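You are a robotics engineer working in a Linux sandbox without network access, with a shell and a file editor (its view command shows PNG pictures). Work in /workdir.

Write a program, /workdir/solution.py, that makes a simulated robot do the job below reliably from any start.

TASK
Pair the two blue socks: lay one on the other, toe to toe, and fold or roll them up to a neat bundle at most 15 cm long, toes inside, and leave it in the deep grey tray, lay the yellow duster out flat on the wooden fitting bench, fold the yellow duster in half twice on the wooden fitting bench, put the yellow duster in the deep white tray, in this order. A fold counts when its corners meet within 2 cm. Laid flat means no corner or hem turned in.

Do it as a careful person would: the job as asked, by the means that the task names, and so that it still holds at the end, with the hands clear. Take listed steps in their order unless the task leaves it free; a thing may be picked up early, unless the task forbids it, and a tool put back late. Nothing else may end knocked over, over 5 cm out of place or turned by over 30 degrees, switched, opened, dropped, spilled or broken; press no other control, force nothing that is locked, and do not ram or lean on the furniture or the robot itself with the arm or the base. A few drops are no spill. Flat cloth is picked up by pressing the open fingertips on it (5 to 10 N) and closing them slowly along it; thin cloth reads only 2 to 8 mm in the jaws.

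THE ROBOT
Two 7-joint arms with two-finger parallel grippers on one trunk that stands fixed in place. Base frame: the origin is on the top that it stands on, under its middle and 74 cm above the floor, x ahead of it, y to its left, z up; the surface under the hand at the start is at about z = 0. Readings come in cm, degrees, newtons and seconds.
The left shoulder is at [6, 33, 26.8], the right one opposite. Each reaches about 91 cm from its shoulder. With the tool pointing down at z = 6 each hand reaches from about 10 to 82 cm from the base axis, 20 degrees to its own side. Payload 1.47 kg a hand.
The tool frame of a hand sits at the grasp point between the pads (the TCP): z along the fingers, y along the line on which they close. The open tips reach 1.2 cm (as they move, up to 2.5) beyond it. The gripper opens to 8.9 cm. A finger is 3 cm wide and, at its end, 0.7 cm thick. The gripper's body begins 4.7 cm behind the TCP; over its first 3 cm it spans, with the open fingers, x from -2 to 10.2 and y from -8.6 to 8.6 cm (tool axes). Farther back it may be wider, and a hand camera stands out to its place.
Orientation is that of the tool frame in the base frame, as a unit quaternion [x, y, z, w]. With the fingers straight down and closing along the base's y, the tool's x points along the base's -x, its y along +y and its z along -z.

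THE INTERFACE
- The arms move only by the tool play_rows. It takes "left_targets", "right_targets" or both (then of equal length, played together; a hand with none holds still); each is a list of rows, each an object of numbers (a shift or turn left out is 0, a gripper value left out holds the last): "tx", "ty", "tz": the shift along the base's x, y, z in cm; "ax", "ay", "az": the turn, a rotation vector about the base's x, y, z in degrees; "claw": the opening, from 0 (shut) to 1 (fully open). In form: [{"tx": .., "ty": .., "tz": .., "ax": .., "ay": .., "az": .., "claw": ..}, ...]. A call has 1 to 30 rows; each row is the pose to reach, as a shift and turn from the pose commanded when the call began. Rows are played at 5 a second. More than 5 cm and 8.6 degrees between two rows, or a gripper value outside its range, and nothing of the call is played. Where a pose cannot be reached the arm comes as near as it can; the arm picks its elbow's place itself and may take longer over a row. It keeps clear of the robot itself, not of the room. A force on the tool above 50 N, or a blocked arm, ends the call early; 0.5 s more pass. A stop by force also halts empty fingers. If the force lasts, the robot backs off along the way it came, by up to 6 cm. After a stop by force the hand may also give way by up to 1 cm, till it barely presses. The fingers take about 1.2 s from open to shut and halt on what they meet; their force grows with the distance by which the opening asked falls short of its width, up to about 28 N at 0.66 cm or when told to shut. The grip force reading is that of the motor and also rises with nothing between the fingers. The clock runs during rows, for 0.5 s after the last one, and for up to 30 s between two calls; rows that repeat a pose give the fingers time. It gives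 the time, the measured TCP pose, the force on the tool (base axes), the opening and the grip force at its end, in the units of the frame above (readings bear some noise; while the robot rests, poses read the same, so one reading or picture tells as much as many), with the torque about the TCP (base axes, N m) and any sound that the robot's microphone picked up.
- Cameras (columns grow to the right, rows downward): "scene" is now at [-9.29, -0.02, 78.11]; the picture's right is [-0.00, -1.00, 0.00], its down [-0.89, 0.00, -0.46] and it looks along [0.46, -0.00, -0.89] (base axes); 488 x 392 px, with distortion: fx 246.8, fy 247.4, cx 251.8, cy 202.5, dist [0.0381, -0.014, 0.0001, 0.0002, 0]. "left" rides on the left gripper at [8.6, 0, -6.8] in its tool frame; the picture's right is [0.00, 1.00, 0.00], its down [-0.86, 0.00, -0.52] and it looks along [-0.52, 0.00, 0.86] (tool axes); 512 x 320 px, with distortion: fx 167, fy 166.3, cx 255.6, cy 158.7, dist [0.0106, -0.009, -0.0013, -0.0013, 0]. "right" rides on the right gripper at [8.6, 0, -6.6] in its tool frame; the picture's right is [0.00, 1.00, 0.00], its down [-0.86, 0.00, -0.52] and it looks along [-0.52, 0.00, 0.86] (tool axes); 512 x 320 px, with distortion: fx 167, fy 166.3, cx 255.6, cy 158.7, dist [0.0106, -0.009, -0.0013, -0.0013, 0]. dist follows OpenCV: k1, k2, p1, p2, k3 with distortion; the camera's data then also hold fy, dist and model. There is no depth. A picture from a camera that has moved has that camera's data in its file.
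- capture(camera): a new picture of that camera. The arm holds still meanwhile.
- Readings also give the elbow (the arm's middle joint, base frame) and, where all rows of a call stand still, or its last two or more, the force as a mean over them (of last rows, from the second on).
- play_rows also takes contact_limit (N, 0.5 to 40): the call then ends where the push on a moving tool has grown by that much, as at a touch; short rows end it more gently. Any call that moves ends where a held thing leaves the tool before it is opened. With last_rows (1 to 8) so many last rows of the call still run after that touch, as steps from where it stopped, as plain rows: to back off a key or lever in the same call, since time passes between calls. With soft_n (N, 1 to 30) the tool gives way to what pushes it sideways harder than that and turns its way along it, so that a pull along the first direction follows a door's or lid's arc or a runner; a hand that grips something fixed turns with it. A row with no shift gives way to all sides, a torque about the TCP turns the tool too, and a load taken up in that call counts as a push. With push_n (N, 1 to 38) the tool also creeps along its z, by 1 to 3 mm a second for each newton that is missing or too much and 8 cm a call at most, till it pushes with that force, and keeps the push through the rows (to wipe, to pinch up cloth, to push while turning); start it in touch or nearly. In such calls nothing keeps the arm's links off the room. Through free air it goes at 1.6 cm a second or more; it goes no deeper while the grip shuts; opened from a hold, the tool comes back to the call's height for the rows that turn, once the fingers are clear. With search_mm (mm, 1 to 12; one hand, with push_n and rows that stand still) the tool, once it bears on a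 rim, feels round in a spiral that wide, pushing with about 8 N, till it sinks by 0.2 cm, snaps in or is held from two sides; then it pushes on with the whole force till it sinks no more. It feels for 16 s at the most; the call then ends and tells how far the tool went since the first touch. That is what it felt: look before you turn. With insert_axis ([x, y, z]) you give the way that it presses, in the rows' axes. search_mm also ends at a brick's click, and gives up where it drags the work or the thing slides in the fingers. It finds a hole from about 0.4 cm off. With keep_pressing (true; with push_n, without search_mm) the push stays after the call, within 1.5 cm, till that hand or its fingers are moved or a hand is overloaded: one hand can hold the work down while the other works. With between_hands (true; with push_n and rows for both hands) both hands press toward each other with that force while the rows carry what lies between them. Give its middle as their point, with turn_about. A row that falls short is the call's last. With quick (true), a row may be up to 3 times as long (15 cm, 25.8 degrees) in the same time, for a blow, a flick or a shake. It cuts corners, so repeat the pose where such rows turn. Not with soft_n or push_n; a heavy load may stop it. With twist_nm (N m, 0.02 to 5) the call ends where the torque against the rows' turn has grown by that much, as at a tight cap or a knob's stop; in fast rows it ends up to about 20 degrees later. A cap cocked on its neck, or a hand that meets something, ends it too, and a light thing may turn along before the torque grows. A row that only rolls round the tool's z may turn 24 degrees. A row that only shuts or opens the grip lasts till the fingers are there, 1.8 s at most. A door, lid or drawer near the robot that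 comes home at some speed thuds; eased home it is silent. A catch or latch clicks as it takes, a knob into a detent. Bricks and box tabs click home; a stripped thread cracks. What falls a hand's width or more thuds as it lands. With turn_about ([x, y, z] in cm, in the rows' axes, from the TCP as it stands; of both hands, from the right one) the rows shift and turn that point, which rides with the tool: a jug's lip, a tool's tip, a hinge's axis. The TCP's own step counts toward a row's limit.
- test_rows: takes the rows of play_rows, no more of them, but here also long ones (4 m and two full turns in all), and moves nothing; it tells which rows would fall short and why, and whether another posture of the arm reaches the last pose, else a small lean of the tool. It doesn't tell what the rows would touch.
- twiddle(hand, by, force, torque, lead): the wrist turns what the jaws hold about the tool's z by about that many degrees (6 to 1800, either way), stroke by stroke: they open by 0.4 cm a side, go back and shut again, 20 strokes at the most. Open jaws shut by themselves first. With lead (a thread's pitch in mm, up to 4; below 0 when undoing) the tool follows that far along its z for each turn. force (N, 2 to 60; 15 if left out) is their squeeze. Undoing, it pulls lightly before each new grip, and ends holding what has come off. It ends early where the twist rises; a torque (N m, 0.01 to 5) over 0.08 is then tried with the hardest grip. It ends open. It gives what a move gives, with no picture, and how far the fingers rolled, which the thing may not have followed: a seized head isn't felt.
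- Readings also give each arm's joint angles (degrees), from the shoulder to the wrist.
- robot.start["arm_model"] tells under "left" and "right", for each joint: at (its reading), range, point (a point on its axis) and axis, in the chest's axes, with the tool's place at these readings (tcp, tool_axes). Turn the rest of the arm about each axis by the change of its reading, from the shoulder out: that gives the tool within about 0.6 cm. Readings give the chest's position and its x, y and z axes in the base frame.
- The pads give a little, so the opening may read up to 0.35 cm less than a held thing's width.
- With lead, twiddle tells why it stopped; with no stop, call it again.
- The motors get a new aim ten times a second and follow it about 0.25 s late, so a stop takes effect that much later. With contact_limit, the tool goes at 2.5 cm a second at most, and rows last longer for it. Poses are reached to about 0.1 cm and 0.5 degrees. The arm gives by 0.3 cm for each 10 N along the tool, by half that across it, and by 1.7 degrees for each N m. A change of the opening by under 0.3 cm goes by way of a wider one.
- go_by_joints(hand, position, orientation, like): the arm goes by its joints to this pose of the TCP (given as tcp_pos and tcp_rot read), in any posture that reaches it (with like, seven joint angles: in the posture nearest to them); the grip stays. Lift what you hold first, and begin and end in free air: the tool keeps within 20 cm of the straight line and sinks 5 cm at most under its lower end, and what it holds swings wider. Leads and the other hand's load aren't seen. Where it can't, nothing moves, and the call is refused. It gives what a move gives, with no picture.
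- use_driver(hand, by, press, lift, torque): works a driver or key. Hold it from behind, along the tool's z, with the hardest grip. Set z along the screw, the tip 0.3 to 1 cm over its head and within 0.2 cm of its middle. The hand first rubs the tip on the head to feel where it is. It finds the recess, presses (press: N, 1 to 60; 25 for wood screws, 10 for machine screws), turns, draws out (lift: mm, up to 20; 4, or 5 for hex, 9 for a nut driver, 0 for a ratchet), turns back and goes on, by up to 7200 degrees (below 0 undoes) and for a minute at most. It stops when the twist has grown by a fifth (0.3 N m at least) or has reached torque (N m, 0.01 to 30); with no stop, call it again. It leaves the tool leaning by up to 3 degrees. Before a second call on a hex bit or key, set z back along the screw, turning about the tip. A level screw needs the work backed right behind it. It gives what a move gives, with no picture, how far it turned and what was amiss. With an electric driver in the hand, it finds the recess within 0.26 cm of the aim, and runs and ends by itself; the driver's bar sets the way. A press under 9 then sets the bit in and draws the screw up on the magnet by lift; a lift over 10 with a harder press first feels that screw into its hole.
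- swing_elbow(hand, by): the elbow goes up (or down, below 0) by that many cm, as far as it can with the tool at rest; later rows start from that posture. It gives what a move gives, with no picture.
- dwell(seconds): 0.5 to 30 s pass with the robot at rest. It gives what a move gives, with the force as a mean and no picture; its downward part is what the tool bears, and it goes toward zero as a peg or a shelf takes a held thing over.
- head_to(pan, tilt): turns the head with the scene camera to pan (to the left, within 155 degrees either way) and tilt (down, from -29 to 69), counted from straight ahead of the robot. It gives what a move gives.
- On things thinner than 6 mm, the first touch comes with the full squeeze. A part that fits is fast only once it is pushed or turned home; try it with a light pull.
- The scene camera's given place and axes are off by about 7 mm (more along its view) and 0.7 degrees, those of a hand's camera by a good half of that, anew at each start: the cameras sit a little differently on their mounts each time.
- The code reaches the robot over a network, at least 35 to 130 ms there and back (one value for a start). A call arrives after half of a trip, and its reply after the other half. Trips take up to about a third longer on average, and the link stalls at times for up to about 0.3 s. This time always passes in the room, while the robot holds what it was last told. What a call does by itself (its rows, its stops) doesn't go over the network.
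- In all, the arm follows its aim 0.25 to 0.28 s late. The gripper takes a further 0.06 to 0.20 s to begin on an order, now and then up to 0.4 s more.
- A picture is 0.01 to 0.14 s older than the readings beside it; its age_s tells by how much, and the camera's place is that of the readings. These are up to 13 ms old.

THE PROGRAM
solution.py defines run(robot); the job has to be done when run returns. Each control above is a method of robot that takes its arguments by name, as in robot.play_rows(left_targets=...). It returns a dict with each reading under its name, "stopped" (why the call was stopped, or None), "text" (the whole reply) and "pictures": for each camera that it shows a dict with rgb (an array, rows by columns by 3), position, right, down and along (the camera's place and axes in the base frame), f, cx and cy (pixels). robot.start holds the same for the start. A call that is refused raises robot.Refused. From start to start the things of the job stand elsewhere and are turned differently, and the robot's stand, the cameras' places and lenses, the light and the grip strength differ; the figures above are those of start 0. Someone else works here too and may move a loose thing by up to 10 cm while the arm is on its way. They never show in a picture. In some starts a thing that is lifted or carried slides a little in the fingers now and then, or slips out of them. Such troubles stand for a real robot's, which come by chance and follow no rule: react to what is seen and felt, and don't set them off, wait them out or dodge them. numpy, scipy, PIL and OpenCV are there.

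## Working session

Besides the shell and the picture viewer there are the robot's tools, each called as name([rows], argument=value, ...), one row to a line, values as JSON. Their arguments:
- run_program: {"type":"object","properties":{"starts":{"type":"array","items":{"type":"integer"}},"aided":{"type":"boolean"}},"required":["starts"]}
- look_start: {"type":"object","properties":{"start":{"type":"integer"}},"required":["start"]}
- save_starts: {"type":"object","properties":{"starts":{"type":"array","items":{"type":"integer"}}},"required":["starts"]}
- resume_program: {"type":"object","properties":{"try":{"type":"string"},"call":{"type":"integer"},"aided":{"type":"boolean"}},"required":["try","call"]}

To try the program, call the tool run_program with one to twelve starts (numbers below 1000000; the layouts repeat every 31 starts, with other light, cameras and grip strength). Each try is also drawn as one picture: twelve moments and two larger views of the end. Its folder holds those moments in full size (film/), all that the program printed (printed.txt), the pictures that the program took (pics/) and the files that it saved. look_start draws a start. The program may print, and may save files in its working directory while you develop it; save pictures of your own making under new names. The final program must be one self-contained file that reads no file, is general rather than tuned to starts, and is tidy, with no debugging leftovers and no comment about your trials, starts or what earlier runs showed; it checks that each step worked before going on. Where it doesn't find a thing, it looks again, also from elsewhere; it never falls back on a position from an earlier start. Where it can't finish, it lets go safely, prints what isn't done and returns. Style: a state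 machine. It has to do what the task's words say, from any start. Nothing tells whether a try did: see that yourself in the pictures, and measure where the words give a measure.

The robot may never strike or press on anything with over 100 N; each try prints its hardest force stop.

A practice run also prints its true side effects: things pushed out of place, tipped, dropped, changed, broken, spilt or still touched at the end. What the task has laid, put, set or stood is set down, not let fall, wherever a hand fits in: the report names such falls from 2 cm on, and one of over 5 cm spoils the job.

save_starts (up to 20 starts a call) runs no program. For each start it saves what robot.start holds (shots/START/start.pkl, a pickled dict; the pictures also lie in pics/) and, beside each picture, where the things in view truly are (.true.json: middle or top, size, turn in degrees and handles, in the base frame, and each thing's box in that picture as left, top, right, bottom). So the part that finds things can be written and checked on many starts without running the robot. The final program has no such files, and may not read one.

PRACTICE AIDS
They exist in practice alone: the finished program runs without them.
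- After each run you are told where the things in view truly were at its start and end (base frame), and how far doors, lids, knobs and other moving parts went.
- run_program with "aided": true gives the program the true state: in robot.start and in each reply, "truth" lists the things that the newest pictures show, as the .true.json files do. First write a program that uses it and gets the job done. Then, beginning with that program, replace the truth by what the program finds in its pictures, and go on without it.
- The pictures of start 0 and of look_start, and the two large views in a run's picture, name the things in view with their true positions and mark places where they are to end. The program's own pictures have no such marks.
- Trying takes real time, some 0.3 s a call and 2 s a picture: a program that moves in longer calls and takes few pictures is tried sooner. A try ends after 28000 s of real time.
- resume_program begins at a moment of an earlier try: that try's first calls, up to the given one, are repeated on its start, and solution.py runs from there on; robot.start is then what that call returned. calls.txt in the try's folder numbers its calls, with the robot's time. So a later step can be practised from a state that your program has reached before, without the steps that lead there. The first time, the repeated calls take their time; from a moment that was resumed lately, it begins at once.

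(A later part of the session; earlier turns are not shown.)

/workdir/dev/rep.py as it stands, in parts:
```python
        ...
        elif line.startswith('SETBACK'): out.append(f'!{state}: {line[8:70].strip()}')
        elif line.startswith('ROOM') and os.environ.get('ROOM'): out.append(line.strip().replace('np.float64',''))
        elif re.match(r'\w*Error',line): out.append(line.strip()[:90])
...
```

```bash
cd /workdir; for s in 403 404 407 410 411 412 414 417 418 422 423 433; do echo "== $s ($((s%31)))"; grep -aE "^(HALF|DRAG|F2|PROBE|NOSE|HELD|TRAY[123]|PAT|NOFINGER|EXC)" runs/031_start$s/log.txt | sed -E "s/'//g; s/, /,/g; s/np.float64//g" | cut -c1-230; done
```

```text
== 403 (0)
HELD 0.46 0.66
HALF [1.3,-0.0,1.6,2.4]
== 404 (1)
HELD 0.58 0.59
HALF [0.8,-1.1,1.1,-0.7]
DRAG half1 3.5 touch (0.82,3.3) F [0.7,-0.7,2.2] by [0.3,1.2] moved [[-0.1,1.4],[-0.0,1.4]]
DRAG half-1 3.5 touch (0.79,3.4) F [1.0,0.3,1.7] by [-0.0,0.9] moved [[0.0,0.8],[0.1,0.9]]
DRAG half1 3.5 touch (0.87,1.8) F [0.6,-0.6,3.9] by [0.2,1.2] moved [[-0.1,1.3],[-0.1,1.3]]
DRAG half-1 3.5 touch (0.82,2.4) F [1.3,-0.5,2.4] by [-0.1,0.7] moved [[-0.1,0.5],[-0.1,0.5]]
HALF [0.9,-1.1,1.2,-0.5]
HELD 1.02
F2 {m: 5.4,u: [0.9,0.8,-4.5],v: [-1.2,-0.5,-0.3],z: [0.3,0.9,1.4,5.1],size: [16.0,14.7],area: 227}
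PROBE u 0.0 0.0 [0.9,-0.0,0.1,5.3] [(0.8,0.82,2.2),(1.3,0.88,2.0),(1.8,1.02,3.3),(2.3,1.09,2.6)] [0.9,-0.0,-0.1,5.2]
PROBE v 0.0 0.0 [-0.0,1.2,0.5,0.4] [(0.8,0.77,2.0),(1.3,0.95,2.9),(1.8,0.99,2.8),(2.3,1.02,2.5)] [0.1,1.2,0.5,0.3]
F2b {m: 5.2,u: [1.0,1.0,-4.1],v: [-1.1,-0.4,-0.2],z: [0.3,0.9,1.4,5.2],size: [16.2,14.8],area: 231}
DRAG tube 3.5 touch 1.7 F [0.3,0.4,2.0] by [2.0,-0.0] moved [[2.0,-0.6],[1.9,-0.7],[2.0,-0.6],[1.9,-0.4]]
DRAG u 3.5 touch (1.56,3.3) F [0.2,2.0,3.4] by [2.0,-0.0] moved [[2.0,-0.1],[2.0,-0.2],[2.0,-0.2],[2.5,-0.0]]
DRAG v 3.5 touch (1.67,2.6) F [-1.6,-0.1,2.2] by [0.0,-0.7] moved [[0.0,-0.8],[0.2,-0.7],[0.0,-0.8],[0.4,-0.8]]
F2c {m: 4.5,u: [1.0,1.0,-3.4],v: [-1.1,-0.4,-0.2],z: [0.3,0.9,1.4,5.0],size: [16.3,14.7],area: 229}
NOSE {bite: 3.0,lean: 15,back: 3.0,open: 5.0,pat: 0.5} -1.9 20.0 0.7
NOSEZ 0.09
HELD 0.7
TRAY1 {m: 1.2,u: [-0.2,1.0,0.4],v: [-0.1,-0.3,-1.0],z: [0.7,1.3,2.0,3.2],size: [14.7,14.6],area: 195}
PAT (1.98,2.8)
TRAY2 {m: 1.2,u: [-0.1,1.1,0.5],v: [-0.2,-0.5,-0.8],z: [0.7,1.2,1.8,2.6],size: [14.9,14.7],area: 198}
PROBE u 0.4 20.0 [1.1,1.2,0.0,0.6] [(1.2,1.8,1.8),(1.7,1.94,2.6),(2.2,2.01,2.4)] [1.3,1.3,-0.1,0.4]
PROBE v 0.4 10.0 [0.0,0.3,0.7,0.8] [(1.2,1.78,2.7),(1.7,1.85,2.9),(2.2,1.85,2.8)] [0.1,0.4,0.7,0.7]
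TRAY3 {m: 1.5,u: [0.1,1.4,1.1],v: [-0.3,-0.6,-0.6],z: [0.7,1.2,1.7,2.5],size: [15.1,14.6],area: 202}
== 407 (4)
HELD 0.63 0.6
HALF [0.7,-0.6,0.9,-1.1]
DRAG half1 6.0 touch (0.78,3.9) F [1.7,-0.7,2.9] by [0.4,0.8] moved [[0.5,0.7],[0.4,0.8]]
DRAG half-1 6.0 touch (0.75,3.1) F [0.1,0.9,2.8] by [0.2,1.3] moved [[0.2,1.4],[0.1,1.4]]
DRAG half1 6.0 touch (0.81,2.8) F [0.7,-0.7,3.1] by [0.5,0.7] moved [[0.6,0.2],[0.6,0.3]]
DRAG half-1 6.0 touch (0.79,3.0) F [1.8,-0.1,1.5] by [0.3,1.2] moved [[0.5,1.3],[0.4,1.3]]
HALF [0.6,-0.6,0.7,-1.0]
HELD 1.44
F2 {m: 1.9,u: [0.6,1.6,0.1],v: [-0.5,-1.1,-0.4],z: [0.3,0.9,0.9,2.2],size: [15.4,15.5],area: 228}
PROBE u 0.0 0.0 [1.6,1.0,0.0,1.5] [(0.8,0.61,2.5),(1.3,0.76,2.3),(1.8,1.27,2.5),(2.3,1.39,2.2)] [1.7,1.0,-0.1,1.4]
PROBE v 0.0 0.0 [0.0,0.6,1.1,0.2] [(0.8,0.98,2.4),(1.3,1.24,3.1),(1.8,1.35,3.3),(2.3,1.36,3.1)] [0.0,0.5,0.9,-0.3]
F2b {m: 2.1,u: [0.7,1.8,0.2],v: [-0.5,-1.0,0.3],z: [0.3,0.9,1.2,2.3],size: [15.5,15.6],area: 230}
DRAG v 6.0 touch (1.45,4.7) F [2.2,-1.0,4.6] by [0.0,0.7] moved [[-0.0,0.7],[-0.1,0.8],[-0.1,0.8],[-0.1,0.8]]
DRAG tube 3.5 touch 2.2 F [-0.4,0.0,1.0] by [-0.7,-0.0] moved [[0.0,0.0],[0.0,0.0],[-0.3,0.1],[-0.6,0.1]]
DRAG u 6.0 touch (1.43,4.5) F [0.0,2.3,4.0] by [-0.7,-0.0] moved [[-0.7,0.1],[-0.6,0.0],[-0.6,0.0],[-0.7,0.1]]
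F2c {m: 2.4,u: [0.7,1.5,-0.5],v: [-0.5,-1.0,0.5],z: [0.3,0.9,1.3,2.3],size: [15.5,15.8],area: 234}
NOSE {bite: 3.5,lean: 35,back: 3.0,open: 5.0,pat: 0.5} -0.9 10.0 0.5
NOSEZ 0.04
HELD 0.8
TRAY1 {m: 1.3,u: [0.7,1.2,-0.0],v: [0.3,0.5,0.2],z: [0.7,2.6,3.1,4.5],size: [14.2,15.9],area: 190}
PAT (1.81,2.5)
TRAY2 {m: 1.4,u: [0.6,1.3,0.2],v: [0.4,0.6,0.7],z: [0.7,1.3,1.6,2.8],size: [14.2,15.9],area: 198}
PROBE u 0.4 0.0 [1.3,0.7,-0.0,1.1] [(1.2,1.36,0.8),(1.7,1.31,1.7),(2.2,1.39,1.8)] [1.7,1.3,0.5,2.4]
PROBE v 0.4 0.0 [0.9,0.3,0.1,-0.0] [(1.2,1.25,1.9),(1.7,1.33,2.0),(2.2,1.39,2.9)] [1.2,0.5,0.2,0.7]
TRAY3 {m: 2.2,u: [0.5,1.3,-0.7],v: [0.7,0.8,1.7],z: [0.7,1.3,1.7,2.5],size: [14.3,16.4],area: 205}
== 410 (7)
HELD 0.67 0.75
HALF [1.3,-1.9,1.7,-0.1]
DRAG half1 2.0 touch (0.88,0.9) F [0.0,0.8,2.0] by [-0.2,2.0] moved [[-0.4,2.0],[-0.3,2.2]]
DRAG half-1 2.0 touch (0.9,1.4) F [0.1,0.0,2.5] by [-0.6,0.0] moved [[-0.7,-0.2],[-0.6,-0.1]]
DRAG half1 2.0 touch (0.89,1.4) F [0.6,1.0,2.2] by [-0.4,1.7] moved [[-0.8,1.7],[-0.7,1.8]]
DRAG half-1 2.0 touch (0.84,1.9) F [0.9,-0.2,1.1] by [-0.7,-0.1] moved [[-1.0,-0.4],[-1.0,-0.3]]
HALF [1.6,-1.5,1.8,0.4]
HELD 0.92
F2 {m: 2.1,u: [1.5,0.7,-0.2],v: [-1.5,-0.8,-0.8],z: [0.3,1.1,1.4,2.0],size: [16.3,14.6],area: 227}
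PROBE u 0.0 0.0 [1.5,-0.0,0.8,1.7] [(0.8,0.75,2.4),(1.3,0.91,2.5),(1.8,1.24,3.0),(2.3,1.29,2.4)] [1.6,0.2,0.9,1.6]
PROBE v 0.0 10.0 [0.0,1.5,0.9,0.4] [(0.8,0.98,1.8),(1.3,1.23,2.8),(1.8,1.42,3.0),(2.3,1.43,3.2)] [-0.1,1.5,0.7,-0.1]
F2b {m: 2.0,u: [1.2,0.6,0.0],v: [-1.6,-0.7,0.0],z: [0.3,1.0,1.4,1.9],size: [16.0,14.7],area: 228}
DRAG v 2.0 touch (1.67,2.8) F [-1.0,-0.6,1.6] by [-0.0,-0.7] moved [[-0.0,-0.6],[0.1,-0.6],[-0.0,-0.6],[0.1,-0.6]]
DRAG tube 3.5 touch 1.7 F [-0.4,0.0,0.6] by [0.7,0.0] moved [[0.5,-0.2],[0.4,-0.2],[0.4,-0.2],[0.4,-0.2]]
DRAG u 2.0 touch (1.61,2.8) F [-0.1,0.7,1.7] by [0.7,0.0] moved [[0.6,-0.0],[0.6,-0.0],[0.7,0.0],[0.6,-0.0]]
F2c {m: 2.0,u: [1.3,0.7,0.0],v: [-1.5,-0.7,0.0],z: [0.3,1.0,1.4,1.9],size: [16.1,14.7],area: 228}
NOSE {bite: 3.5,lean: 15,back: 5.0,open: 5.0,pat: 0.5} -1.8 20.0 0.6
NOSEZ 0.66
HELD 1.45
== 411 (8)
== 412 (9)
HELD 0.71 0.76
HALF [0.5,0.4,0.8,0.6]
DRAG half1 6.0 touch (0.74,3.4) F [-0.2,-1.6,2.8] by [0.6,-0.3] moved [[0.5,-0.3],[0.6,-0.4]]
DRAG half-1 6.0 touch (0.74,3.8) F [-0.8,-1.4,2.4] by [0.2,-0.5] moved [[0.1,-0.3],[0.0,-0.2]]
DRAG half1 6.0 touch (0.79,3.6) F [-0.7,-2.1,4.0] by [0.5,-0.3] moved [[0.4,-0.3],[0.5,-0.4]]
DRAG half-1 6.0 touch (0.78,2.8) F [-0.7,-1.5,3.4] by [0.3,-0.5] moved [[0.2,-0.4],[0.2,-0.4]]
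HALF [0.7,0.3,0.8,0.6]
HELD 1.25
F2 {m: 2.2,u: [0.6,2.1,0.1],v: [0.5,-0.6,-0.9],z: [0.5,1.1,1.8,2.2],size: [15.7,16.1],area: 230}
PROBE u 0.0 0.0 [2.1,1.6,0.0,2.0] [(0.8,0.55,2.9),(1.3,0.69,3.0),(1.8,0.89,1.7),(2.3,1.01,2.4)] [2.4,1.7,0.0,2.6]
PROBE v 0.0 0.0 [0.5,-0.0,1.1,1.3] [(0.8,0.54,3.4),(1.3,1.14,3.0),(1.8,1.17,2.8),(2.3,1.29,3.2)] [0.6,0.0,1.1,1.1]
F2b {m: 2.3,u: [0.7,2.2,-0.1],v: [0.5,-0.6,-0.5],z: [0.5,1.1,1.5,2.2],size: [15.7,16.0],area: 231}
DRAG u 6.0 touch (1.49,3.2) F [-0.9,1.2,3.2] by [-0.7,0.0] moved [[-0.7,0.1],[-0.7,0.1],[-0.7,0.1],[-0.5,0.3]]
DRAG v 6.0 touch (1.47,3.7) F [1.7,0.7,4.0] by [-0.0,0.7] moved [[-0.0,0.9],[-0.1,0.8],[-0.0,0.9],[-0.0,0.9]]
DRAG tube 3.5 touch 1.7 F [0.3,1.3,2.7] by [-0.8,0.0] moved [[-0.5,-0.0],[-0.5,0.1],[-0.6,-0.0],[-0.8,-0.1]]
F2c {m: 2.3,u: [0.7,2.1,-0.1],v: [0.5,-0.7,-0.4],z: [0.4,1.1,1.6,2.2],size: [15.7,15.9],area: 231}
NOSE {bite: 3.0,lean: 15,back: 5.0,open: 5.0,pat: 0.5} -1.1 20.0 0.5
NOSEZ 0.03
HELD 0.76
TRAY1 {m: 4.0,u: [0.5,0.7,-3.2],v: [0.5,0.2,0.9],z: [0.7,1.4,2.0,3.7],size: [14.5,14.9],area: 176}
PAT (2.17,2.2)
TRAY2 {m: 4.0,u: [0.3,0.6,-3.4],v: [0.7,0.5,1.0],z: [0.7,1.2,1.7,3.5],size: [14.5,15.0],area: 179}
PROBE u 0.4 20.0 [0.6,0.3,-0.0,4.0] [(1.2,1.7,1.7),(1.7,1.79,2.4),(2.2,1.9,2.7)] [0.9,0.4,0.4,4.4]
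PROBE v 0.4 20.0 [1.8,0.9,0.9,0.0] [(1.2,1.4,2.5),(1.7,1.6,2.5),(2.2,1.7,2.2)] [1.7,0.0,-0.3,0.2]
TRAY3 {m: 4.1,u: [0.3,0.3,-3.6],v: [1.7,2.0,2.0],z: [0.7,0.8,1.4,2.7],size: [14.5,15.1],area: 186}
== 414 (11)
HELD 0.48 0.46
HALF [1.0,0.0,1.1,0.3]
HALF [1.0,0.0,1.1,0.3]
HELD 0.94
F2 {m: 1.3,u: [1.1,1.3,0.3],v: [-0.1,0.1,-0.3],z: [0.3,0.8,1.8,2.8],size: [15.1,15.4],area: 224}
PROBE u 0.0 0.0 [1.3,0.2,-0.0,1.0] [(0.8,0.81,2.7),(1.3,1.17,2.3),(1.8,1.33,2.3),(2.3,1.4,2.1)] [1.4,0.3,0.0,0.9]
PROBE v 0.0 0.0 [0.3,0.4,0.0,0.3] [(0.8,1.26,2.4),(1.3,1.35,2.3),(1.8,1.4,2.3),(2.3,1.44,2.9)] [0.4,0.3,-0.1,-0.1]
F2b {m: 1.4,u: [1.1,1.4,0.6],v: [0.0,0.4,0.5],z: [0.3,0.8,1.6,2.3],size: [15.1,15.6],area: 227}
DRAG tube 3.5 touch 2.2 F [-0.5,0.3,-0.1] by [-0.7,-0.0] moved [[0.0,0.0],[0.0,0.0],[0.0,0.0],[-0.2,0.1]]
DRAG u 2.0 touch (1.72,2.4) F [-0.3,1.7,1.6] by [-0.7,-0.0] moved [[-0.6,0.0],[-0.6,0.0],[-0.6,0.1],[-0.6,0.1]]
DRAG v 2.0 touch (1.69,2.5) F [1.0,0.3,1.3] by [-0.0,-0.7] moved [[0.0,-0.5],[0.1,-0.6],[0.1,-0.6],[-0.0,-0.7]]
F2c {m: 1.4,u: [1.1,1.4,0.3],v: [-0.1,0.4,0.4],z: [0.3,0.8,1.6,2.3],size: [15.2,15.7],area: 229}
NOSE {bite: 3.5,lean: 35,back: 3.0,open: 5.0,pat: 2.0} -0.7 10.0 0.6
NOSEZ 0.85
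HELD 1.63
TRAY1 {m: 1.8,u: [0.7,1.5,0.0],v: [0.7,1.0,1.7],z: [0.7,1.7,3.0,3.2],size: [14.6,15.6],area: 183}
PAT (2.51,2.6)
TRAY2 {m: 2.1,u: [0.4,1.5,0.0],v: [1.0,1.2,2.1],z: [0.7,1.1,2.2,2.6],size: [15.0,15.0],area: 192}
PROBE u 0.4 0.0 [1.5,1.1,-0.0,1.4] [(1.2,1.04,1.9),(1.7,1.27,2.8),(2.2,1.44,1.4)] [1.6,1.3,0.1,2.6]
PROBE v 0.4 0.0 [2.3,1.1,0.9,-0.0] [(1.2,3.84,0.6),(1.7,3.84,1.4),(2.2,3.8,0.5)] [2.3,1.1,0.8,2.5]
TRAY3 {m: 2.6,u: [0.3,1.5,-0.6],v: [1.3,1.6,2.5],z: [0.7,0.8,1.8,3.1],size: [14.8,15.5],area: 191}
== 417 (14)
HELD 0.85 1.14
HALF [1.0,-0.4,1.0,0.1]
DRAG half1 3.5 touch (0.84,2.3) F [0.7,-0.3,1.6] by [0.1,0.6] moved [[0.1,0.6],[0.1,0.6]]
DRAG half1 3.5 touch (0.83,2.2) F [0.6,0.0,2.1] by [0.1,0.6] moved [[0.1,0.7],[0.1,0.6]]
HALF [1.0,-0.5,1.0,0.1]
HELD 0.89
F2 {m: 2.9,u: [1.0,2.4,0.8],v: [-0.3,-1.7,-2.1],z: [0.6,1.4,1.5,2.1],size: [15.4,16.5],area: 232}
PROBE u 0.0 0.0 [2.4,1.4,0.0,1.6] [(0.8,0.46,1.9),(1.3,0.62,0.4),(1.8,1.05,2.4),(2.3,1.22,1.5)] [2.6,1.4,0.1,1.4]
PROBE v 0.0 0.0 [-0.0,0.3,1.8,1.9] [(0.8,0.62,1.2),(1.3,0.62,2.7),(1.8,1.17,3.1),(2.3,1.24,2.8)] [0.1,0.4,1.9,1.8]
F2b {m: 3.2,u: [1.1,2.6,1.4],v: [-0.3,-1.8,-1.7],z: [0.5,1.1,1.2,1.9],size: [15.4,16.6],area: 233}
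DRAG tube 3.5 touch 1.7 F [1.0,0.2,1.3] by [-1.5,-0.0] moved [[-1.2,0.2],[-1.1,0.2],[-1.5,0.4],[-1.7,0.3]]
DRAG u 3.5 touch (1.56,2.6) F [0.3,-0.9,1.9] by [-1.0,-0.0] moved [[-1.1,0.1],[-1.2,0.2],[-1.2,0.2],[-1.1,0.2]]
DRAG v 3.5 touch (1.56,3.0) F [0.9,0.5,2.4] by [0.0,1.4] moved [[-0.1,1.6],[-0.1,1.6],[-0.0,1.7],[-0.2,1.7]]
F2c {m: 2.7,u: [1.1,2.2,0.7],v: [-0.3,-1.6,-1.5],z: [0.6,1.2,1.3,2.0],size: [15.4,16.2],area: 231}
NOSE {bite: 3.5,lean: 15,back: 3.0,open: 5.0,pat: 2.0} -1.0 10.0 0.4
NOSEZ 0.55
HELD 1.39
TRAY1 {m: 3.5,u: [1.6,2.6,1.1],v: [-0.7,-2.3,-2.3],z: [1.8,3.1,3.4,5.1],size: [16.0,14.8],area: 185}
PAT (2.3,2.9)
TRAY2 {m: 3.8,u: [1.8,3.4,2.0],v: [-0.3,-1.7,-1.7],z: [1.2,1.9,1.7,3.1],size: [14.0,16.8],area: 189}
PROBE u 0.4 10.0 [3.4,1.7,0.0,1.5] [(1.2,1.03,1.7),(1.7,1.05,1.9),(2.2,1.19,2.5)] [4.2,2.3,0.6,2.4]
PROBE v 0.4 20.0 [-0.0,0.2,1.5,2.3] [(1.2,1.29,0.5),(1.7,1.53,2.0),(2.2,1.61,1.2)] [0.5,0.1,1.5,2.0]
TRAY3 {m: 4.7,u: [2.6,4.3,2.6],v: [-0.1,-1.9,-1.6],z: [0.7,0.9,0.7,2.2],size: [14.8,15.3],area: 189}
== 418 (15)
HELD 0.86 1.01
HALF [0.9,0.4,0.9,1.0]
DRAG half-1 6.0 touch (0.81,2.5) F [0.9,-0.2,2.5] by [0.2,-0.8] moved [[0.1,-0.7],[0.1,-0.7]]
DRAG half-1 6.0 touch (0.79,2.9) F [-0.1,-0.3,3.0] by [0.2,-0.8] moved [[-0.0,-0.6],[-0.2,-0.6]]
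HALF [0.9,0.2,0.8,1.0]
HELD 1.07
F2 {m: 2.4,u: [0.9,2.2,0.1],v: [0.4,-0.9,-1.5],z: [0.3,0.8,2.3,2.6],size: [15.8,16.0],area: 232}
PROBE u 0.0 0.0 [2.2,1.3,-0.0,2.1] [(0.8,0.69,1.9),(1.3,0.78,2.4),(1.8,0.91,2.3),(2.3,1.28,2.0)] [2.3,1.4,-0.2,2.0]
PROBE v 0.0 0.0 [0.4,0.0,1.1,1.6] [(0.8,0.68,1.1),(1.3,0.96,2.1),(1.8,1.21,2.4),(2.3,1.34,2.3)] [0.5,0.0,1.1,1.4]
F2b {m: 2.7,u: [0.9,2.6,0.2],v: [0.5,-0.6,-0.9],z: [0.3,0.8,1.6,2.2],size: [15.9,15.9],area: 231}
DRAG v 6.0 touch (1.52,2.5) F [-1.8,-1.1,3.2] by [-0.0,1.0] moved [[-0.0,1.0],[-0.0,1.0],[0.0,0.9],[0.1,1.0]]
DRAG tube 3.5 touch 2.2 F [0.0,1.0,0.1] by [-1.0,0.0] moved [[0.0,0.0],[0.0,0.0],[-0.5,0.2],[-0.6,0.1]]
DRAG u 6.0 touch (1.57,2.9) F [-0.3,2.1,2.7] by [-0.7,0.0] moved [[-0.6,0.1],[-0.6,0.1],[-0.7,0.2],[-0.6,0.1]]
F2c {m: 2.3,u: [0.9,2.0,-0.3],v: [0.4,-0.6,-0.8],z: [0.3,0.8,1.7,2.3],size: [15.8,15.7],area: 231}
NOSE {bite: 3.0,lean: 35,back: 3.0,open: 5.0,pat: 2.0} -1.1 20.0 0.6
NOSEZ 0.38
HELD 1.17
TRAY1 {m: 3.0,u: [0.9,0.8,-2.0],v: [0.1,0.5,0.8],z: [2.1,2.5,3.7,4.0],size: [15.0,15.2],area: 203}
PAT (2.28,2.0)
TRAY2 {m: 2.7,u: [0.9,0.9,-1.8],v: [0.5,0.7,1.2],z: [0.7,1.0,1.9,2.6],size: [14.8,15.2],area: 207}
PROBE u 0.4 10.0 [0.9,0.0,0.0,2.6] [(1.2,1.58,2.9),(1.7,1.61,1.4),(2.2,1.69,3.7)] [0.9,-0.1,-0.2,2.5]
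PROBE v 0.4 20.0 [1.2,0.6,0.6,-0.0] [(1.2,1.73,2.9),(1.7,1.89,2.5),(2.2,2.02,1.4)] [2.0,1.1,0.9,0.3]
TRAY3 {m: 2.8,u: [1.0,1.1,-1.6],v: [0.9,1.2,1.8],z: [0.7,0.8,1.7,2.1],size: [15.1,15.3],area: 210}
== 422 (19)
HELD 0.7 1.12
HALF [0.9,0.1,0.6,0.7]
DRAG half-1 2.0 touch (0.87,0.9) F [0.3,-0.6,3.4] by [0.5,-0.6] moved [[0.3,-0.4],[0.2,-0.5]]
DRAG half-1 2.0 touch (0.88,1.4) F [-0.7,-0.1,1.6] by [0.5,-0.5] moved [[0.1,-0.4],[0.1,-0.3]]
HALF [0.9,0.1,0.6,0.7]
HELD 0.92
F2 {m: 2.1,u: [0.9,1.6,-0.1],v: [0.3,-1.2,-1.5],z: [0.4,0.9,1.8,2.3],size: [15.3,16.5],area: 231}
PROBE u 0.0 0.0 [1.6,0.7,0.0,1.7] [(0.8,0.63,1.9),(1.3,0.84,2.9),(1.8,0.97,1.6),(2.3,1.04,2.6)] [1.8,0.9,-0.2,2.7]
PROBE v 0.0 0.0 [0.4,-0.0,1.5,1.7] [(0.8,0.49,2.8),(1.3,0.83,1.8),(1.8,1.21,4.5),(2.3,1.26,2.3)] [0.6,0.1,1.5,1.4]
F2b {m: 2.2,u: [0.9,1.9,-0.3],v: [0.4,-1.0,-0.9],z: [0.3,0.9,1.4,2.1],size: [15.4,16.3],area: 231}
DRAG v 2.0 touch (1.66,2.9) F [0.1,0.3,2.3] by [0.0,1.1] moved [[0.1,1.1],[0.1,1.1],[-0.0,1.2],[0.1,1.2]]
DRAG tube 3.5 touch 1.7 F [0.9,1.1,1.5] by [-0.7,-0.0] moved [[-0.6,0.1],[-0.6,0.1],[-0.6,0.1],[-0.6,0.0]]
DRAG u 2.0 touch (1.65,2.0) F [0.2,1.7,1.6] by [-0.7,-0.0] moved [[-0.7,0.2],[-0.8,0.3],[-0.7,0.2],[-0.7,0.2]]
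F2c {m: 2.1,u: [0.8,1.7,-0.3],v: [0.4,-1.0,-0.8],z: [0.3,0.9,1.4,2.1],size: [15.5,16.2],area: 231}
NOSE {bite: 3.0,lean: 15,back: 5.0,open: 5.0,pat: 2.0} -1.2 20.0 0.5
NOSEZ 0.11
HELD 0.8
TRAY1 {m: 5.0,u: [0.2,0.2,-4.7],v: [0.8,0.5,1.8],z: [0.7,1.2,2.0,3.5],size: [14.6,15.5],area: 205}
PAT (1.61,4.3)
TRAY2 {m: 5.0,u: [0.2,0.2,-4.7],v: [0.8,0.5,1.7],z: [0.7,1.2,2.0,3.5],size: [14.5,15.6],area: 206}
PROBE u 0.4 10.0 [0.2,0.0,0.1,5.0] [(1.2,1.45,2.7),(1.7,1.44,3.5),(2.2,1.46,2.0)] [0.2,0.0,-0.0,5.0]
PROBE v 0.4 10.0 [1.7,0.8,1.1,0.0] [(1.2,1.19,3.3),(1.7,1.35,2.7),(2.2,1.43,2.5)] [1.8,0.9,1.1,0.0]
TRAY3 {m: 5.0,u: [0.2,0.2,-4.7],v: [0.9,0.7,1.7],z: [0.7,1.2,1.8,3.4],size: [14.6,15.7],area: 209}
== 423 (20)
HELD 0.65 0.87
HALF [0.6,0.1,1.0,0.6]
DRAG half1 3.5 touch (0.83,1.9) F [0.3,-1.9,2.4] by [0.5,0.0] moved [[0.5,-0.1],[0.5,0.0]]
DRAG half-1 3.5 touch (0.82,2.7) F [-1.5,-0.7,3.4] by [0.1,-0.4] moved [[0.1,-0.2],[-0.0,-0.2]]
DRAG half1 3.5 touch (0.77,3.8) F [0.5,-2.0,3.0] by [0.5,-0.1] moved [[0.5,-0.2],[0.5,-0.2]]
DRAG half-1 3.5 touch (0.76,3.5) F [-1.0,-2.2,2.5] by [0.2,-0.4] moved [[0.1,-0.2],[0.1,-0.1]]
HALF [0.6,0.2,0.9,0.6]
HELD 0.93
F2 {m: 2.3,u: [0.6,0.6,-1.0],v: [0.2,-0.8,-1.3],z: [0.5,1.1,2.0,2.5],size: [14.8,15.8],area: 222}
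PROBE u 0.0 0.0 [0.6,-0.0,0.0,1.7] [(0.8,0.91,2.7),(1.3,1.0,1.7),(1.8,1.29,2.3),(2.3,1.4,3.1)] [0.8,0.1,-0.0,1.6]
PROBE v 0.0 0.0 [0.3,-0.0,1.0,1.2] [(0.8,0.83,2.8),(1.3,1.25,2.5),(1.8,1.31,2.3),(2.3,1.34,3.2)] [0.4,0.1,1.1,1.1]
F2b {m: 1.7,u: [0.7,0.8,-0.7],v: [0.3,-0.7,-0.6],z: [0.4,1.0,1.9,2.1],size: [14.7,15.8],area: 221}
DRAG u 3.5 touch (1.52,2.2) F [0.2,-1.0,3.0] by [0.7,0.0] moved [[0.7,0.0],[0.7,-0.1],[0.6,-0.1],[0.7,0.0]]
DRAG v 3.5 touch (1.52,3.1) F [1.5,0.0,2.7] by [0.0,0.8] moved [[-0.1,0.8],[-0.1,0.8],[-0.1,0.9],[-0.2,0.9]]
DRAG tube 3.5 touch 2.2 F [-0.2,0.3,-0.6] by [0.7,0.0] moved [[0.0,0.0],[0.0,0.0],[0.0,0.0],[0.0,0.0]]
F2c {m: 1.7,u: [0.7,0.7,-0.7],v: [0.2,-0.7,-0.5],z: [0.4,1.0,1.9,2.3],size: [14.8,15.8],area: 222}
NOSE {bite: 3.5,lean: 35,back: 5.0,open: 5.0,pat: 2.0} -0.8 20.0 0.6
NOSEZ 0.33
HELD 1.07
TRAY1 {m: 1.7,u: [1.0,0.7,-0.6],v: [0.5,0.5,-0.1],z: [0.7,1.0,1.7,3.4],size: [13.9,15.1],area: 179}
PAT (2.9,2.1)
TRAY2 {m: 1.8,u: [1.4,1.1,-0.4],v: [0.6,0.7,0.1],z: [0.7,0.7,1.4,2.8],size: [14.0,15.4],area: 184}
PROBE u 0.4 20.0 [1.4,-0.0,0.3,1.7] [(1.2,1.65,3.0),(1.7,1.69,3.6),(2.2,1.82,1.1)] [1.2,0.0,0.4,2.4]
PROBE v 0.4 20.0 [1.1,0.3,0.0,0.7] [(1.2,1.87,2.2),(1.7,1.85,2.4),(2.2,1.96,2.6)] [1.1,0.2,-0.1,0.2]
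TRAY3 {m: 1.9,u: [1.1,0.6,-0.8],v: [0.9,1.2,1.0],z: [0.7,1.1,1.5,2.1],size: [13.9,15.3],area: 184}
== 433 (30)
HELD 0.49 0.47
HALF [1.2,0.1,1.5,1.8]
DRAG half-1 6.0 touch (0.79,2.2) F [0.9,0.4,2.9] by [-0.4,-1.6] moved [[-0.5,-1.7],[-0.7,-1.7]]
DRAG half-1 6.0 touch (0.79,2.3) F [1.0,0.9,2.8] by [-0.2,-1.7] moved [[-0.4,-1.8],[-0.5,-1.6]]
HALF [1.2,0.1,1.2,2.0]
HELD 0.85
F2 {m: 6.2,u: [1.2,1.0,-4.9],v: [0.0,0.8,-1.1],z: [0.3,0.8,3.4,3.8],size: [14.7,16.4],area: 217}
PROBE u 0.0 0.0 [1.2,0.0,0.2,6.1] [(0.8,1.17,2.4),(1.3,1.28,2.1),(1.8,1.24,3.5),(2.3,1.4,2.2)] [1.3,-0.0,-1.0,6.2]
PROBE v 0.0 0.0 [0.8,0.6,-0.0,1.6] [(0.8,0.83,1.2),(1.3,0.98,1.7),(1.8,1.03,1.5),(2.3,1.09,2.5)] [0.8,0.3,0.2,1.7]
F2b {m: 7.8,u: [1.4,3.1,-4.6],v: [0.5,0.6,-1.0],z: [0.3,0.5,1.2,4.0],size: [16.0,15.7],area: 222}
DRAG u 6.0 touch (2.01,3.5) F [1.0,-1.2,3.1] by [1.4,-0.0] moved [[1.2,-0.0],[1.2,-0.0],[1.1,0.0],[4.1,-0.6]]
DRAG v 6.0 touch (2.28,3.2) F [-0.9,0.2,3.8] by [-0.0,0.7] moved [[0.3,0.1],[0.3,0.0],[0.4,-0.1],[1.0,-0.2]]
DRAG tube 3.5 touch 1.7 F [-0.2,-0.1,-0.6] by [-0.7,0.0] moved [[0.0,0.0],[0.0,0.0],[0.0,0.0],[-0.1,0.1]]
F2c {m: 4.7,u: [1.4,3.1,-1.0],v: [0.4,0.6,-1.8],z: [0.3,0.5,1.3,4.5],size: [16.6,15.5],area: 225}
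NOSE {bite: 3.5,lean: 15,back: 5.0,open: 5.0,pat: 2.0} -0.8 20.0 0.3
NOSEZ 0.73
HELD 1.23
TRAY1 {m: 6.2,u: [0.6,1.8,-4.0],v: [0.7,1.4,-0.8],z: [1.4,1.7,3.5,7.0],size: [16.9,14.6],area: 169}
PAT (3.46,2.6)
TRAY2 {m: 6.7,u: [0.5,1.8,-4.6],v: [0.8,1.5,-0.5],z: [0.8,0.9,2.3,6.1],size: [16.4,14.9],area: 177}
```

```bash
cd /workdir; cat src/a_geometry.py
```

```text
"""Pairs the blue socks and puts them in the grey tray, then lays out the yellow duster, folds it
twice and puts it in the white tray.

Lengths are in cm and angles in degrees, in the robot's base frame; the bench top is at z = 0.
"""
from collections import Counter
from contextlib import suppress
from dataclasses import dataclass, field, replace
from itertools import chain, permutations, product, repeat

import cv2
import numpy as np
from scipy import ndimage
from scipy.optimize import least_squares
from scipy.spatial.transform import Rotation

HANDS = ("left", "right")
OTHER = {"left": "right", "right": "left"}
SHOULDER = {"left": np.array([6.0, 33.0, 26.8]), "right": np.array([6.0, -33.0, 26.8])}
OPEN = 8.89                 # widest opening of the jaws
CAMERA_IN_TOOL = np.array([8.6, 0.0, -6.7])
CAMERA_AXES = np.array([[0.0, 1.0, 0.0], [-0.855, 0.0, -0.518], [-0.518, 0.0, 0.855]])     # right, down, along
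UPPER_ARM, FOREARM = 29.8, 35.1
ELBOW_SET = 10.2            # angle from the upper arm's axis forward to the elbow
FOREARM_SET = 12.75         # angle from the line between elbow and wrist down to the forearm's axis
HAND_LENGTH = 27.2          # from the shut fingertips back to the wrist
WRIST_OFFSET = 7.6          # from the tool's axis across to the wrist joint
WRIST_SPAN = (14.0, 63.4)   # usable distances of the wrist joint from the shoulder
SHELF_HEIGHT, SHELF_DEPTH = 61.5, 24.0      # of the shelf on the wall behind the bench
ARM_BASE, SHOULDER_BULK, MAST = 8.5, 11.0, 4.0      # radii of an arm's base, of its shoulder and of the head's mast
ROLL_LIMIT = 160.0          # of the camera's heading, from straight away from the shoulder
SIGN = {"left": 1.0, "right": -1.0}
CLEAR = 11.0                # height at which the fingertips pass over everything on the bench
FINGER_END = 0.7            # thickness of a fingertip
TRAY_SIDE, TRAY_HEIGHT, TRAY_FLOOR = 20.0, 4.6, 0.4


class Setback(Exception):
    """A step went wrong in a way that a new look and another attempt may mend."""


class NoWay(Setback):
    """A move was refused; nothing has moved."""


def best(options):
    """The option with the highest score, which is its first entry."""
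    option = max(options, key=lambda option: option[0], default=None)
    if option is None:
        raise Setback("there is no way to take the cloth")
    return option


# --------------------------------------------------------------------------------------------
# Plane geometry and poses
# --------------------------------------------------------------------------------------------

def unit(angle):
    return np.stack([np.cos(np.radians(angle)), np.sin(np.radians(angle))], -1)


def heading(v):
    return np.degrees(np.arctan2(v[..., 1], v[..., 0]))


def wrap(angle, around=0.0, period=360.0):
    return (angle - around + period / 2) % period - period / 2 + around


def norm(v):
    return np.linalg.norm(v, axis=-1)


def direction(v):
    return v / np.maximum(norm(v), 1e-9)[..., None]


def left_of(v):
    return np.stack([-v[..., 1], v[..., 0]], -1)


def dot(a, b):
    return (a * b).sum(axis=-1)


def cross(a, b):
    return a[..., 0] * b[..., 1] - a[..., 1] * b[..., 0]


def turned(v, angle):
    c, s = unit(angle)
    return np.asarray(v) @ np.array([[c, s], [-s, c]])


def raised(xy, z):
    xy, z = np.broadcast_arrays(xy, np.asarray(z)[..., None])
    return np.concatenate([xy, z[..., :1]], -1)


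def fit_line(points):
    """Middle and direction of the best line through points, pointing from the first to the last."""
    middle = points.mean(axis=0)
    along = np.linalg.svd(points - middle, full_matrices=False)[2][0]
    return middle, along if along @ (points[-1] - points[0]) >= 0 else -along


def meet(a, b):
    """Where two lines, each given as (point, direction), cross."""
    slope = cross(a[1], b[1])
    return a[0] + a[1] * cross(b[0] - a[0], b[1]) / (slope if abs(slope) > 1e-6 else 1e-6)


def finger_length(opening):
    """How far the fingertips reach beyond the TCP: they swing forward as they close."""
    return 5.5 * np.sqrt(1 - (0.6448 - (OPEN - opening) / 11) ** 2) - 3.0


@dataclass
class Pose:
    """A hand's pose: where its fingertips are, the heading of its camera side (the jaws close
    across that), and the heading and angle by which the fingers lean from straight down."""
    xy: np.ndarray
    z: float
    turn: float
    lean: np.ndarray = field(default_factory=lambda: np.zeros(2))

    def rotation(self):
        tilt = Rotation.from_rotvec([self.lean[1], -self.lean[0], 0.0], degrees=True)
        return tilt * Rotation.from_euler("yz", [180.0, self.turn - 180.0], degrees=True)

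    def axes(self):
        """The directions of the camera side, of the jaws' closing and of the fingers. The fields may be arrays."""
        way, (cos, sin) = direction(self.lean), np.moveaxis(unit(norm(self.lean)), -1, 0)
        level = [raised(v + way * (dot(v, way) * (cos - 1))[..., None], dot(v, way) * sin) for v in (unit(self.turn), unit(self.turn + 90))]
        return *level, raised(way * sin[..., None], -cos)

    def gripper(self, opening):
        """Points on the outside of the fingers and on the lower edges of the gripper's body."""
        back = np.arange(0.0, 7.1, 0.7)
        out = np.minimum(opening / 2 + FINGER_END + 0.53 * back, 8.6)
        points = [(x, side * y, -b) for x in (-1.5, 1.5) for side in (-1, 1) for y, b in zip(out, back)]
        points += [(x, y, -4.7 - finger_length(opening)) for x in np.linspace(-2.0, 10.2, 6) for y in (-3.5, 0.0, 3.5)]
        return raised(self.xy, self.z)[..., None, :] + np.array(points) @ np.stack(np.broadcast_arrays(*self.axes()), -2)

    def tcp(self, opening):
        return np.r_[self.xy, self.z] - self.rotation().apply([0.0, 0.0, finger_length(opening)])

    def toward(self, other, share):
        return Pose(self.xy + (other.xy - self.xy) * share, self.z + (other.z - self.z) * share,
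                    self.turn + (other.turn - self.turn) * share, self.lean + (other.lean - self.lean) * share)

    def at(self, index):
        """One pose out of a pose whose fields are arrays."""
        shape = np.broadcast_shapes(self.xy.shape[:-1], np.shape(self.z), np.shape(self.turn))
        xy, lean = (np.broadcast_to(v, shape + (2,))[index] for v in (self.xy, self.lean))
        return Pose(xy, *(float(np.broadcast_to(v, shape)[index]) for v in (self.z, self.turn)), lean)

    def shifted(self, by=(0.0, 0.0), up=0.0):
        return replace(self, xy=self.xy + by, z=self.z + up)

    @staticmethod
    def stacked(poses):
        return Pose(*(np.array([getattr(pose, name) for pose in poses]) for name in ("xy", "z", "turn", "lean")))

    @staticmethod
    def of_joints(hand, joints):
        """The poses of an arm with its elbow straight up, for rows of joint angles."""
        bearing, upper, fore = -SIGN[hand] * joints[:, 0], joints[:, 1], joints[:, 1] + joints[:, 3]
        fingers = fore + joints[:, 5]
        rise, reach = (UPPER_ARM * unit(upper + ELBOW_SET) + FOREARM * unit(fore - FOREARM_SET)
                       + WRIST_OFFSET * unit(fingers - 90) + HAND_LENGTH * unit(fingers)).T
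        return Pose(SHOULDER[hand][:2] + unit(bearing) * reach[:, None], SHOULDER[hand][2] + rise,
                    bearing + SIGN[hand] * joints[:, 6], unit(bearing) * (180 - fingers)[:, None])

    @staticmethod
    def of_tool(tcp, rotation, opening):
        fingers = rotation.apply([0.0, 0.0, 1.0])
        lean = direction(fingers[:2]) * np.degrees(np.arccos(np.clip(-fingers[2], -1, 1)))
        upright = Rotation.from_rotvec([-lean[1], lean[0], 0.0], degrees=True) * rotation
        tip = tcp + fingers * finger_length(opening)
        return Pose(tip[:2], float(tip[2]), heading(upright.apply([1.0, 0.0, 0.0])), lean)


@dataclass
class Box:
    """A rectangle on the bench."""
    centre: np.ndarray
    angle: float
    size: np.ndarray

    def local(self, xy):
        return turned(xy - self.centre, -self.angle)

    def distance(self, xy):
        """How far points are outside it; below zero inside."""
        beyond = np.abs(self.local(xy)) - self.size / 2
        return norm(np.maximum(beyond, 0.0)) + np.minimum(beyond.max(axis=-1), 0.0)

    def corners(self):
        return self.centre + turned(np.array([[1, 1], [-1, 1], [-1, -1], [1, -1]]) * self.size / 2, self.angle)

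    @staticmethod
    def around(points):
        """The least rectangle round points, with its long side first."""
        centre, size, angle = cv2.minAreaRect(np.asarray(points, np.float32))
        return Box(np.array(centre), angle + 90 * (size[0] < size[1]), np.array(sorted(size, reverse=True)))


class Balls:
    """Balls that cover something. Their centres may have leading axes, for many places at once."""

    def __init__(self, centres, radii):
        self.centres, self.radii = np.asarray(centres, float), np.asarray(radii, float)

    def gap(self, other):
        apart = norm(self.centres[..., :, None, :] - other.centres[..., None, :, :])
        return (apart - self.radii[:, None] - other.radii).min(axis=(-1, -2))


class Arm(Balls):
    """An arm at a pose, with its elbow straight up. The pose's fields may be arrays."""
    RADII = np.array([8.8, 6.5, 6.5, 5.0, 6.0, 5.5, 10.5, 7.5, 4.5, 5.0, 5.0])
    RIDGE_RADII = np.array([4.5, 4.25, 4.0, 4.0, 4.5, 5.3])
    HAND = slice(-3, None)

    def __init__(self, hand, pose):
        def slope_of(v):
            return np.degrees(np.arctan2(dot(v, outward), v[..., 2]))

        def sloping(angle):
            return raised(outward[..., :2] * unit(angle)[..., 1:], unit(angle)[..., 0])

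        shoulder, tip = SHOULDER[hand], raised(pose.xy, pose.z)
        camera, across, fingers = pose.axes()
        flange, body = tip - HAND_LENGTH * fingers, tip - 9.5 * fingers
        outward = raised(direction((flange - shoulder)[..., :2]), 0.0)
        wrist = flange - WRIST_OFFSET * direction(outward - fingers * dot(outward, fingers)[..., None])
        span = norm(wrist - shoulder)
        bend = np.arccos(np.clip((UPPER_ARM ** 2 + span ** 2 - FOREARM ** 2) / (2 * UPPER_ARM * span), -1, 1))
        upper = slope_of(wrist - shoulder) - np.degrees(bend) - ELBOW_SET
        elbow = shoulder + UPPER_ARM * sloping(upper + ELBOW_SET)
        fore = slope_of(wrist - elbow) + FOREARM_SET
        parts = [shoulder + 15.5 * sloping(upper), *(elbow + raised(side * left_of(outward), 0.0) for side in (-7.0, 1.5)),
                 *(wrist - length * sloping(fore) for length in (28.0, 21.0, 11.0)), wrist, flange,
                 body + 8.6 * camera, body + 3.0 * across, body - 3.0 * across]
        super().__init__(np.stack(np.broadcast_arrays(*parts), -2), self.RADII)
        hub, tube = elbow - raised(9.0 * left_of(outward), 0.0), wrist - 24.3 * sloping(fore)
        ridge = [hub + (tube - hub) * share for share in (0.4, 0.7, 1.0)] + [wrist - length * sloping(fore) for length in (16.0, 8.0, 0.0)]
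        self.ridge = Balls(np.stack(ridge, -2), self.RIDGE_RADII)       # a closer fit of its highest parts
        self.roll = pose.turn - heading(outward)
        self.joints = (-SIGN[hand] * heading(outward), upper, 0.0, fore - upper, 0.0, slope_of(fingers) % 360 - fore, SIGN[hand] * self.roll)
        self.limits = np.minimum(np.minimum(span - WRIST_SPAN[0], WRIST_SPAN[1] - span), (ROLL_LIMIT - np.abs(self.roll)) / 3)


class Room:
    """The bench, the walls that may stand along it, the trays on it and where an idle hand waits."""

    def __init__(self, bench):
        self.bench = bench
        self.trays = {}
        normals = unit(bench.angle + np.arange(4) * 90.0)
        offsets = normals @ bench.centre + np.tile(bench.size / 2, 2)
        back = 1 if offsets[1] > offsets[3] else 3
        right_end = 0 if normals[0, 1] < normals[2, 1] else 2
        self.wall_normals = normals[[back, right_end]]
        self.wall_offsets = np.maximum(offsets[[back, right_end]], self.wall_normals @ SHOULDER["right"][:2] + Arm.RADII[0] + 0.7)
        self.home = {hand: self.aside(hand) for hand in HANDS}

    def aside(self, hand, box=None, other=None):
        """Where an idle hand waits: far to its own side, and clear of a box at which the other arm looks."""
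        bearing, reach = (v.ravel() for v in np.meshgrid(SIGN[hand] * np.arange(-45.0, 61.0, 5.0), np.arange(29.0, 62.0, 2.0)))
        poses = Pose(SHOULDER[hand][:2] + reach[:, None] * unit(bearing), CLEAR, bearing)
        score = SIGN[hand] * poses.xy[:, 1] - reach + 30 * np.minimum(self.margin(hand, poses), 1.0)
        if box:
            score += 8 * np.minimum(box.distance(poses.xy), 10.0) + 30 * np.minimum(Arm(hand, poses).gap(other), 3.0)
        return poses.at(score.argmax())

    def off_obstacles(self, xy):
        """How far points of the bench top are from the trays and the robot's own feet."""
        feet = [norm(xy - foot[:2]) - 7.5 for foot in (*SHOULDER.values(), np.zeros(2))]
        return np.min(feet + [tray.distance(xy) for tray in self.trays.values()], axis=0)

    def free(self, xy):
        """How far points are inside the clear part of the bench top."""
        return np.minimum(-self.bench.distance(xy), self.off_obstacles(xy))

    def off_walls(self, arm):
        """How far an arm is from the walls and the shelf. The narrow room under the shelf counts threefold."""
        gaps = self.wall_offsets - arm.centres[..., :2] @ self.wall_normals.T - arm.radii[:, None]
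        before = self.wall_offsets[0] - SHELF_DEPTH - arm.ridge.centres[..., :2] @ self.wall_normals[0]
        under = SHELF_HEIGHT - arm.ridge.centres[..., 2]
        off_shelf = np.hypot(np.maximum(before, 0.0), np.maximum(under, 0.0)) + np.minimum(np.maximum(before, under), 0.0) - arm.ridge.radii
        return np.minimum(gaps.min(axis=(-1, -2)), 3 * (off_shelf.min(axis=-1) - 0.2))

    def off_rims(self, pose, opening):
        """How far the gripper is from the walls of the trays, be it inside or outside them."""
        points = pose.gripper(opening)
        over = np.maximum(points[..., 2] - TRAY_HEIGHT, 0.0)
        return np.min([np.hypot(tray.distance(points[..., :2]), over).min(axis=-1) for tray in self.trays.values()], axis=0) - 0.5

    def off_idle(self, hand, pose):
        """How far an arm is from the other one at its home."""
        return Arm(hand, pose).gap(Arm(OTHER[hand], self.home[OTHER[hand]]))

    def margin(self, hand, pose, alone=False):
        """The room, in cm, that an arm has left at poses to its own limits, the robot and the walls,
        and when it works alone also to the other arm at home."""
        arm = Arm(hand, pose)
        xy = arm.centres[..., :2]
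        off_bases = [(norm(xy - base[:2]) - ARM_BASE - arm.radii)[..., Arm.HAND].min(axis=-1) for base in SHOULDER.values()]
        off_shoulder = arm.gap(Balls([SHOULDER[OTHER[hand]]], [SHOULDER_BULK]))
        margin = np.min([arm.limits, self.off_walls(arm), (norm(xy) - MAST - arm.radii).min(axis=-1), off_shoulder, *off_bases], axis=0)
        return np.minimum(margin, self.off_idle(hand, pose)) if alone else margin

    def leaning(self, hand, pose, alone=False):
        """The least extra lean, away from the shoulder or toward it, that brings poses within
        reach, and the margin that they have with it."""
        outward = direction(pose.xy - SHOULDER[hand][:2])
        best_lean, best = pose.lean + 0 * outward, self.margin(hand, pose)
        for extra in np.outer(np.arange(5.0, 46.0, 5.0), (1, -1)).ravel():
            if np.all(best >= 0):
                break
            lean = pose.lean + outward * extra
            margin = self.margin(hand, replace(pose, lean=lean))
            better = (best < 0) & (margin > best + 0.2) & (norm(lean) <= 55)
            best_lean, best = np.where(better[..., None], lean, best_lean), np.where(better, margin, best)
        return best_lean, np.minimum(best, self.off_idle(hand, replace(pose, lean=best_lean))) if alone else best

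    def within_reach(self, hand, pose):
        return replace(pose, lean=self.leaning(hand, pose)[0])

    def eased(self, hand, rows):
        """Rows of poses with a smoothly changing extra lean where they would be out of reach."""
        poses = Pose.stacked(rows)
        if self.margin(hand, poses).min() >= 0:
            return rows
        extras = np.arange(-60.0, 61.0, 5.0)
        leans = poses.lean[:, None] + extras[:, None] * direction(poses.xy - SHOULDER[hand][:2])[:, None]
        margins = self.margin(hand, Pose(poses.xy[:, None], poses.z[:, None], poses.turn[:, None], leans))
        costs = 10 * np.maximum(0.3 - margins, 0.0) + np.abs(extras) / 100 + np.maximum(norm(leans) - 55.0, 0.0)
        change = np.abs(extras[:, None] - extras)
        change = np.where(change <= 10, change ** 2 / 500, np.inf)
        total, origins = np.where(extras == 0, 0.0, np.inf), []
        for cost in costs:
            origins.append((total + change).argmin(axis=1))
            total = (total + change).min(axis=1) + cost
        picks = [(total + np.abs(extras) / 10).argmin()]
        for origin in origins[:0:-1]:
            picks.append(origin[picks[-1]])
        return [replace(row, lean=lean[pick]) for row, lean, pick in zip(rows, leans, picks[::-1])]

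    def rows(self, starts, paths, step):
        """The rows that take the hands along paths, leaning where they have to."""
        rows = in_rows(starts, {hand: [self.within_reach(hand, pose) for pose in path] for hand, path in paths.items()}, step)
        return in_rows(starts, {hand: self.eased(hand, rows[hand]) for hand in rows}, 4.8, 8.3)

    def ease_of(self, starts, paths):
        """How well one hand or both can follow paths: zero at best, and far below where they cannot."""
        rows = {hand: Pose.stacked(rows) for hand, rows in self.rows(starts, paths, 4.0).items()}
        scores = [4 * min(self.margin(hand, poses, alone=len(rows) == 1).min(), 0.0) - norm(poses.lean).max() / 30 for hand, poses in rows.items()]
        if len(rows) == 2:
            scores.append(Arm("left", rows["left"]).gap(Arm("right", rows["right"])).min() - 2.0)
        return min(scores)


def in_rows(starts, paths, step, most_swing=7.8):
    """Paths cut into rows of step cm at most, so that both hands pass their poses together."""
    rows = {hand: [] for hand in paths}
    for goals in zip(*paths.values()):
        goals, count = dict(zip(paths, goals)), 1
        for hand, goal in goals.items():
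            swing = np.hypot(goal.turn - starts[hand].turn, norm(goal.lean - starts[hand].lean))
            way = norm(goal.tcp(0.0) - starts[hand].tcp(0.0))
            count = max(count, int(np.ceil(way / step)), int(np.ceil(swing / most_swing)))
        for hand, goal in goals.items():
            rows[hand] += [starts[hand].toward(goal, k / count) for k in range(1, count + 1)]
        starts = goals
    return rows


def unwound(hand, pose):
    """The same pose with its turn counted so that the wrist is not rolled past its stop."""
    return replace(pose, turn=pose.turn + wrap(Arm(hand, pose).roll) - Arm(hand, pose).roll)


def by_finger(xy, z, side, turn, tilt, opening):
    """The pose that has the finger on one side at a place, and higher than the other by a tilt."""
    cos, sin = unit(tilt)
    return Pose(xy - side * cos * opening / 2, z - sin * opening / 2, turn, side * tilt)
```

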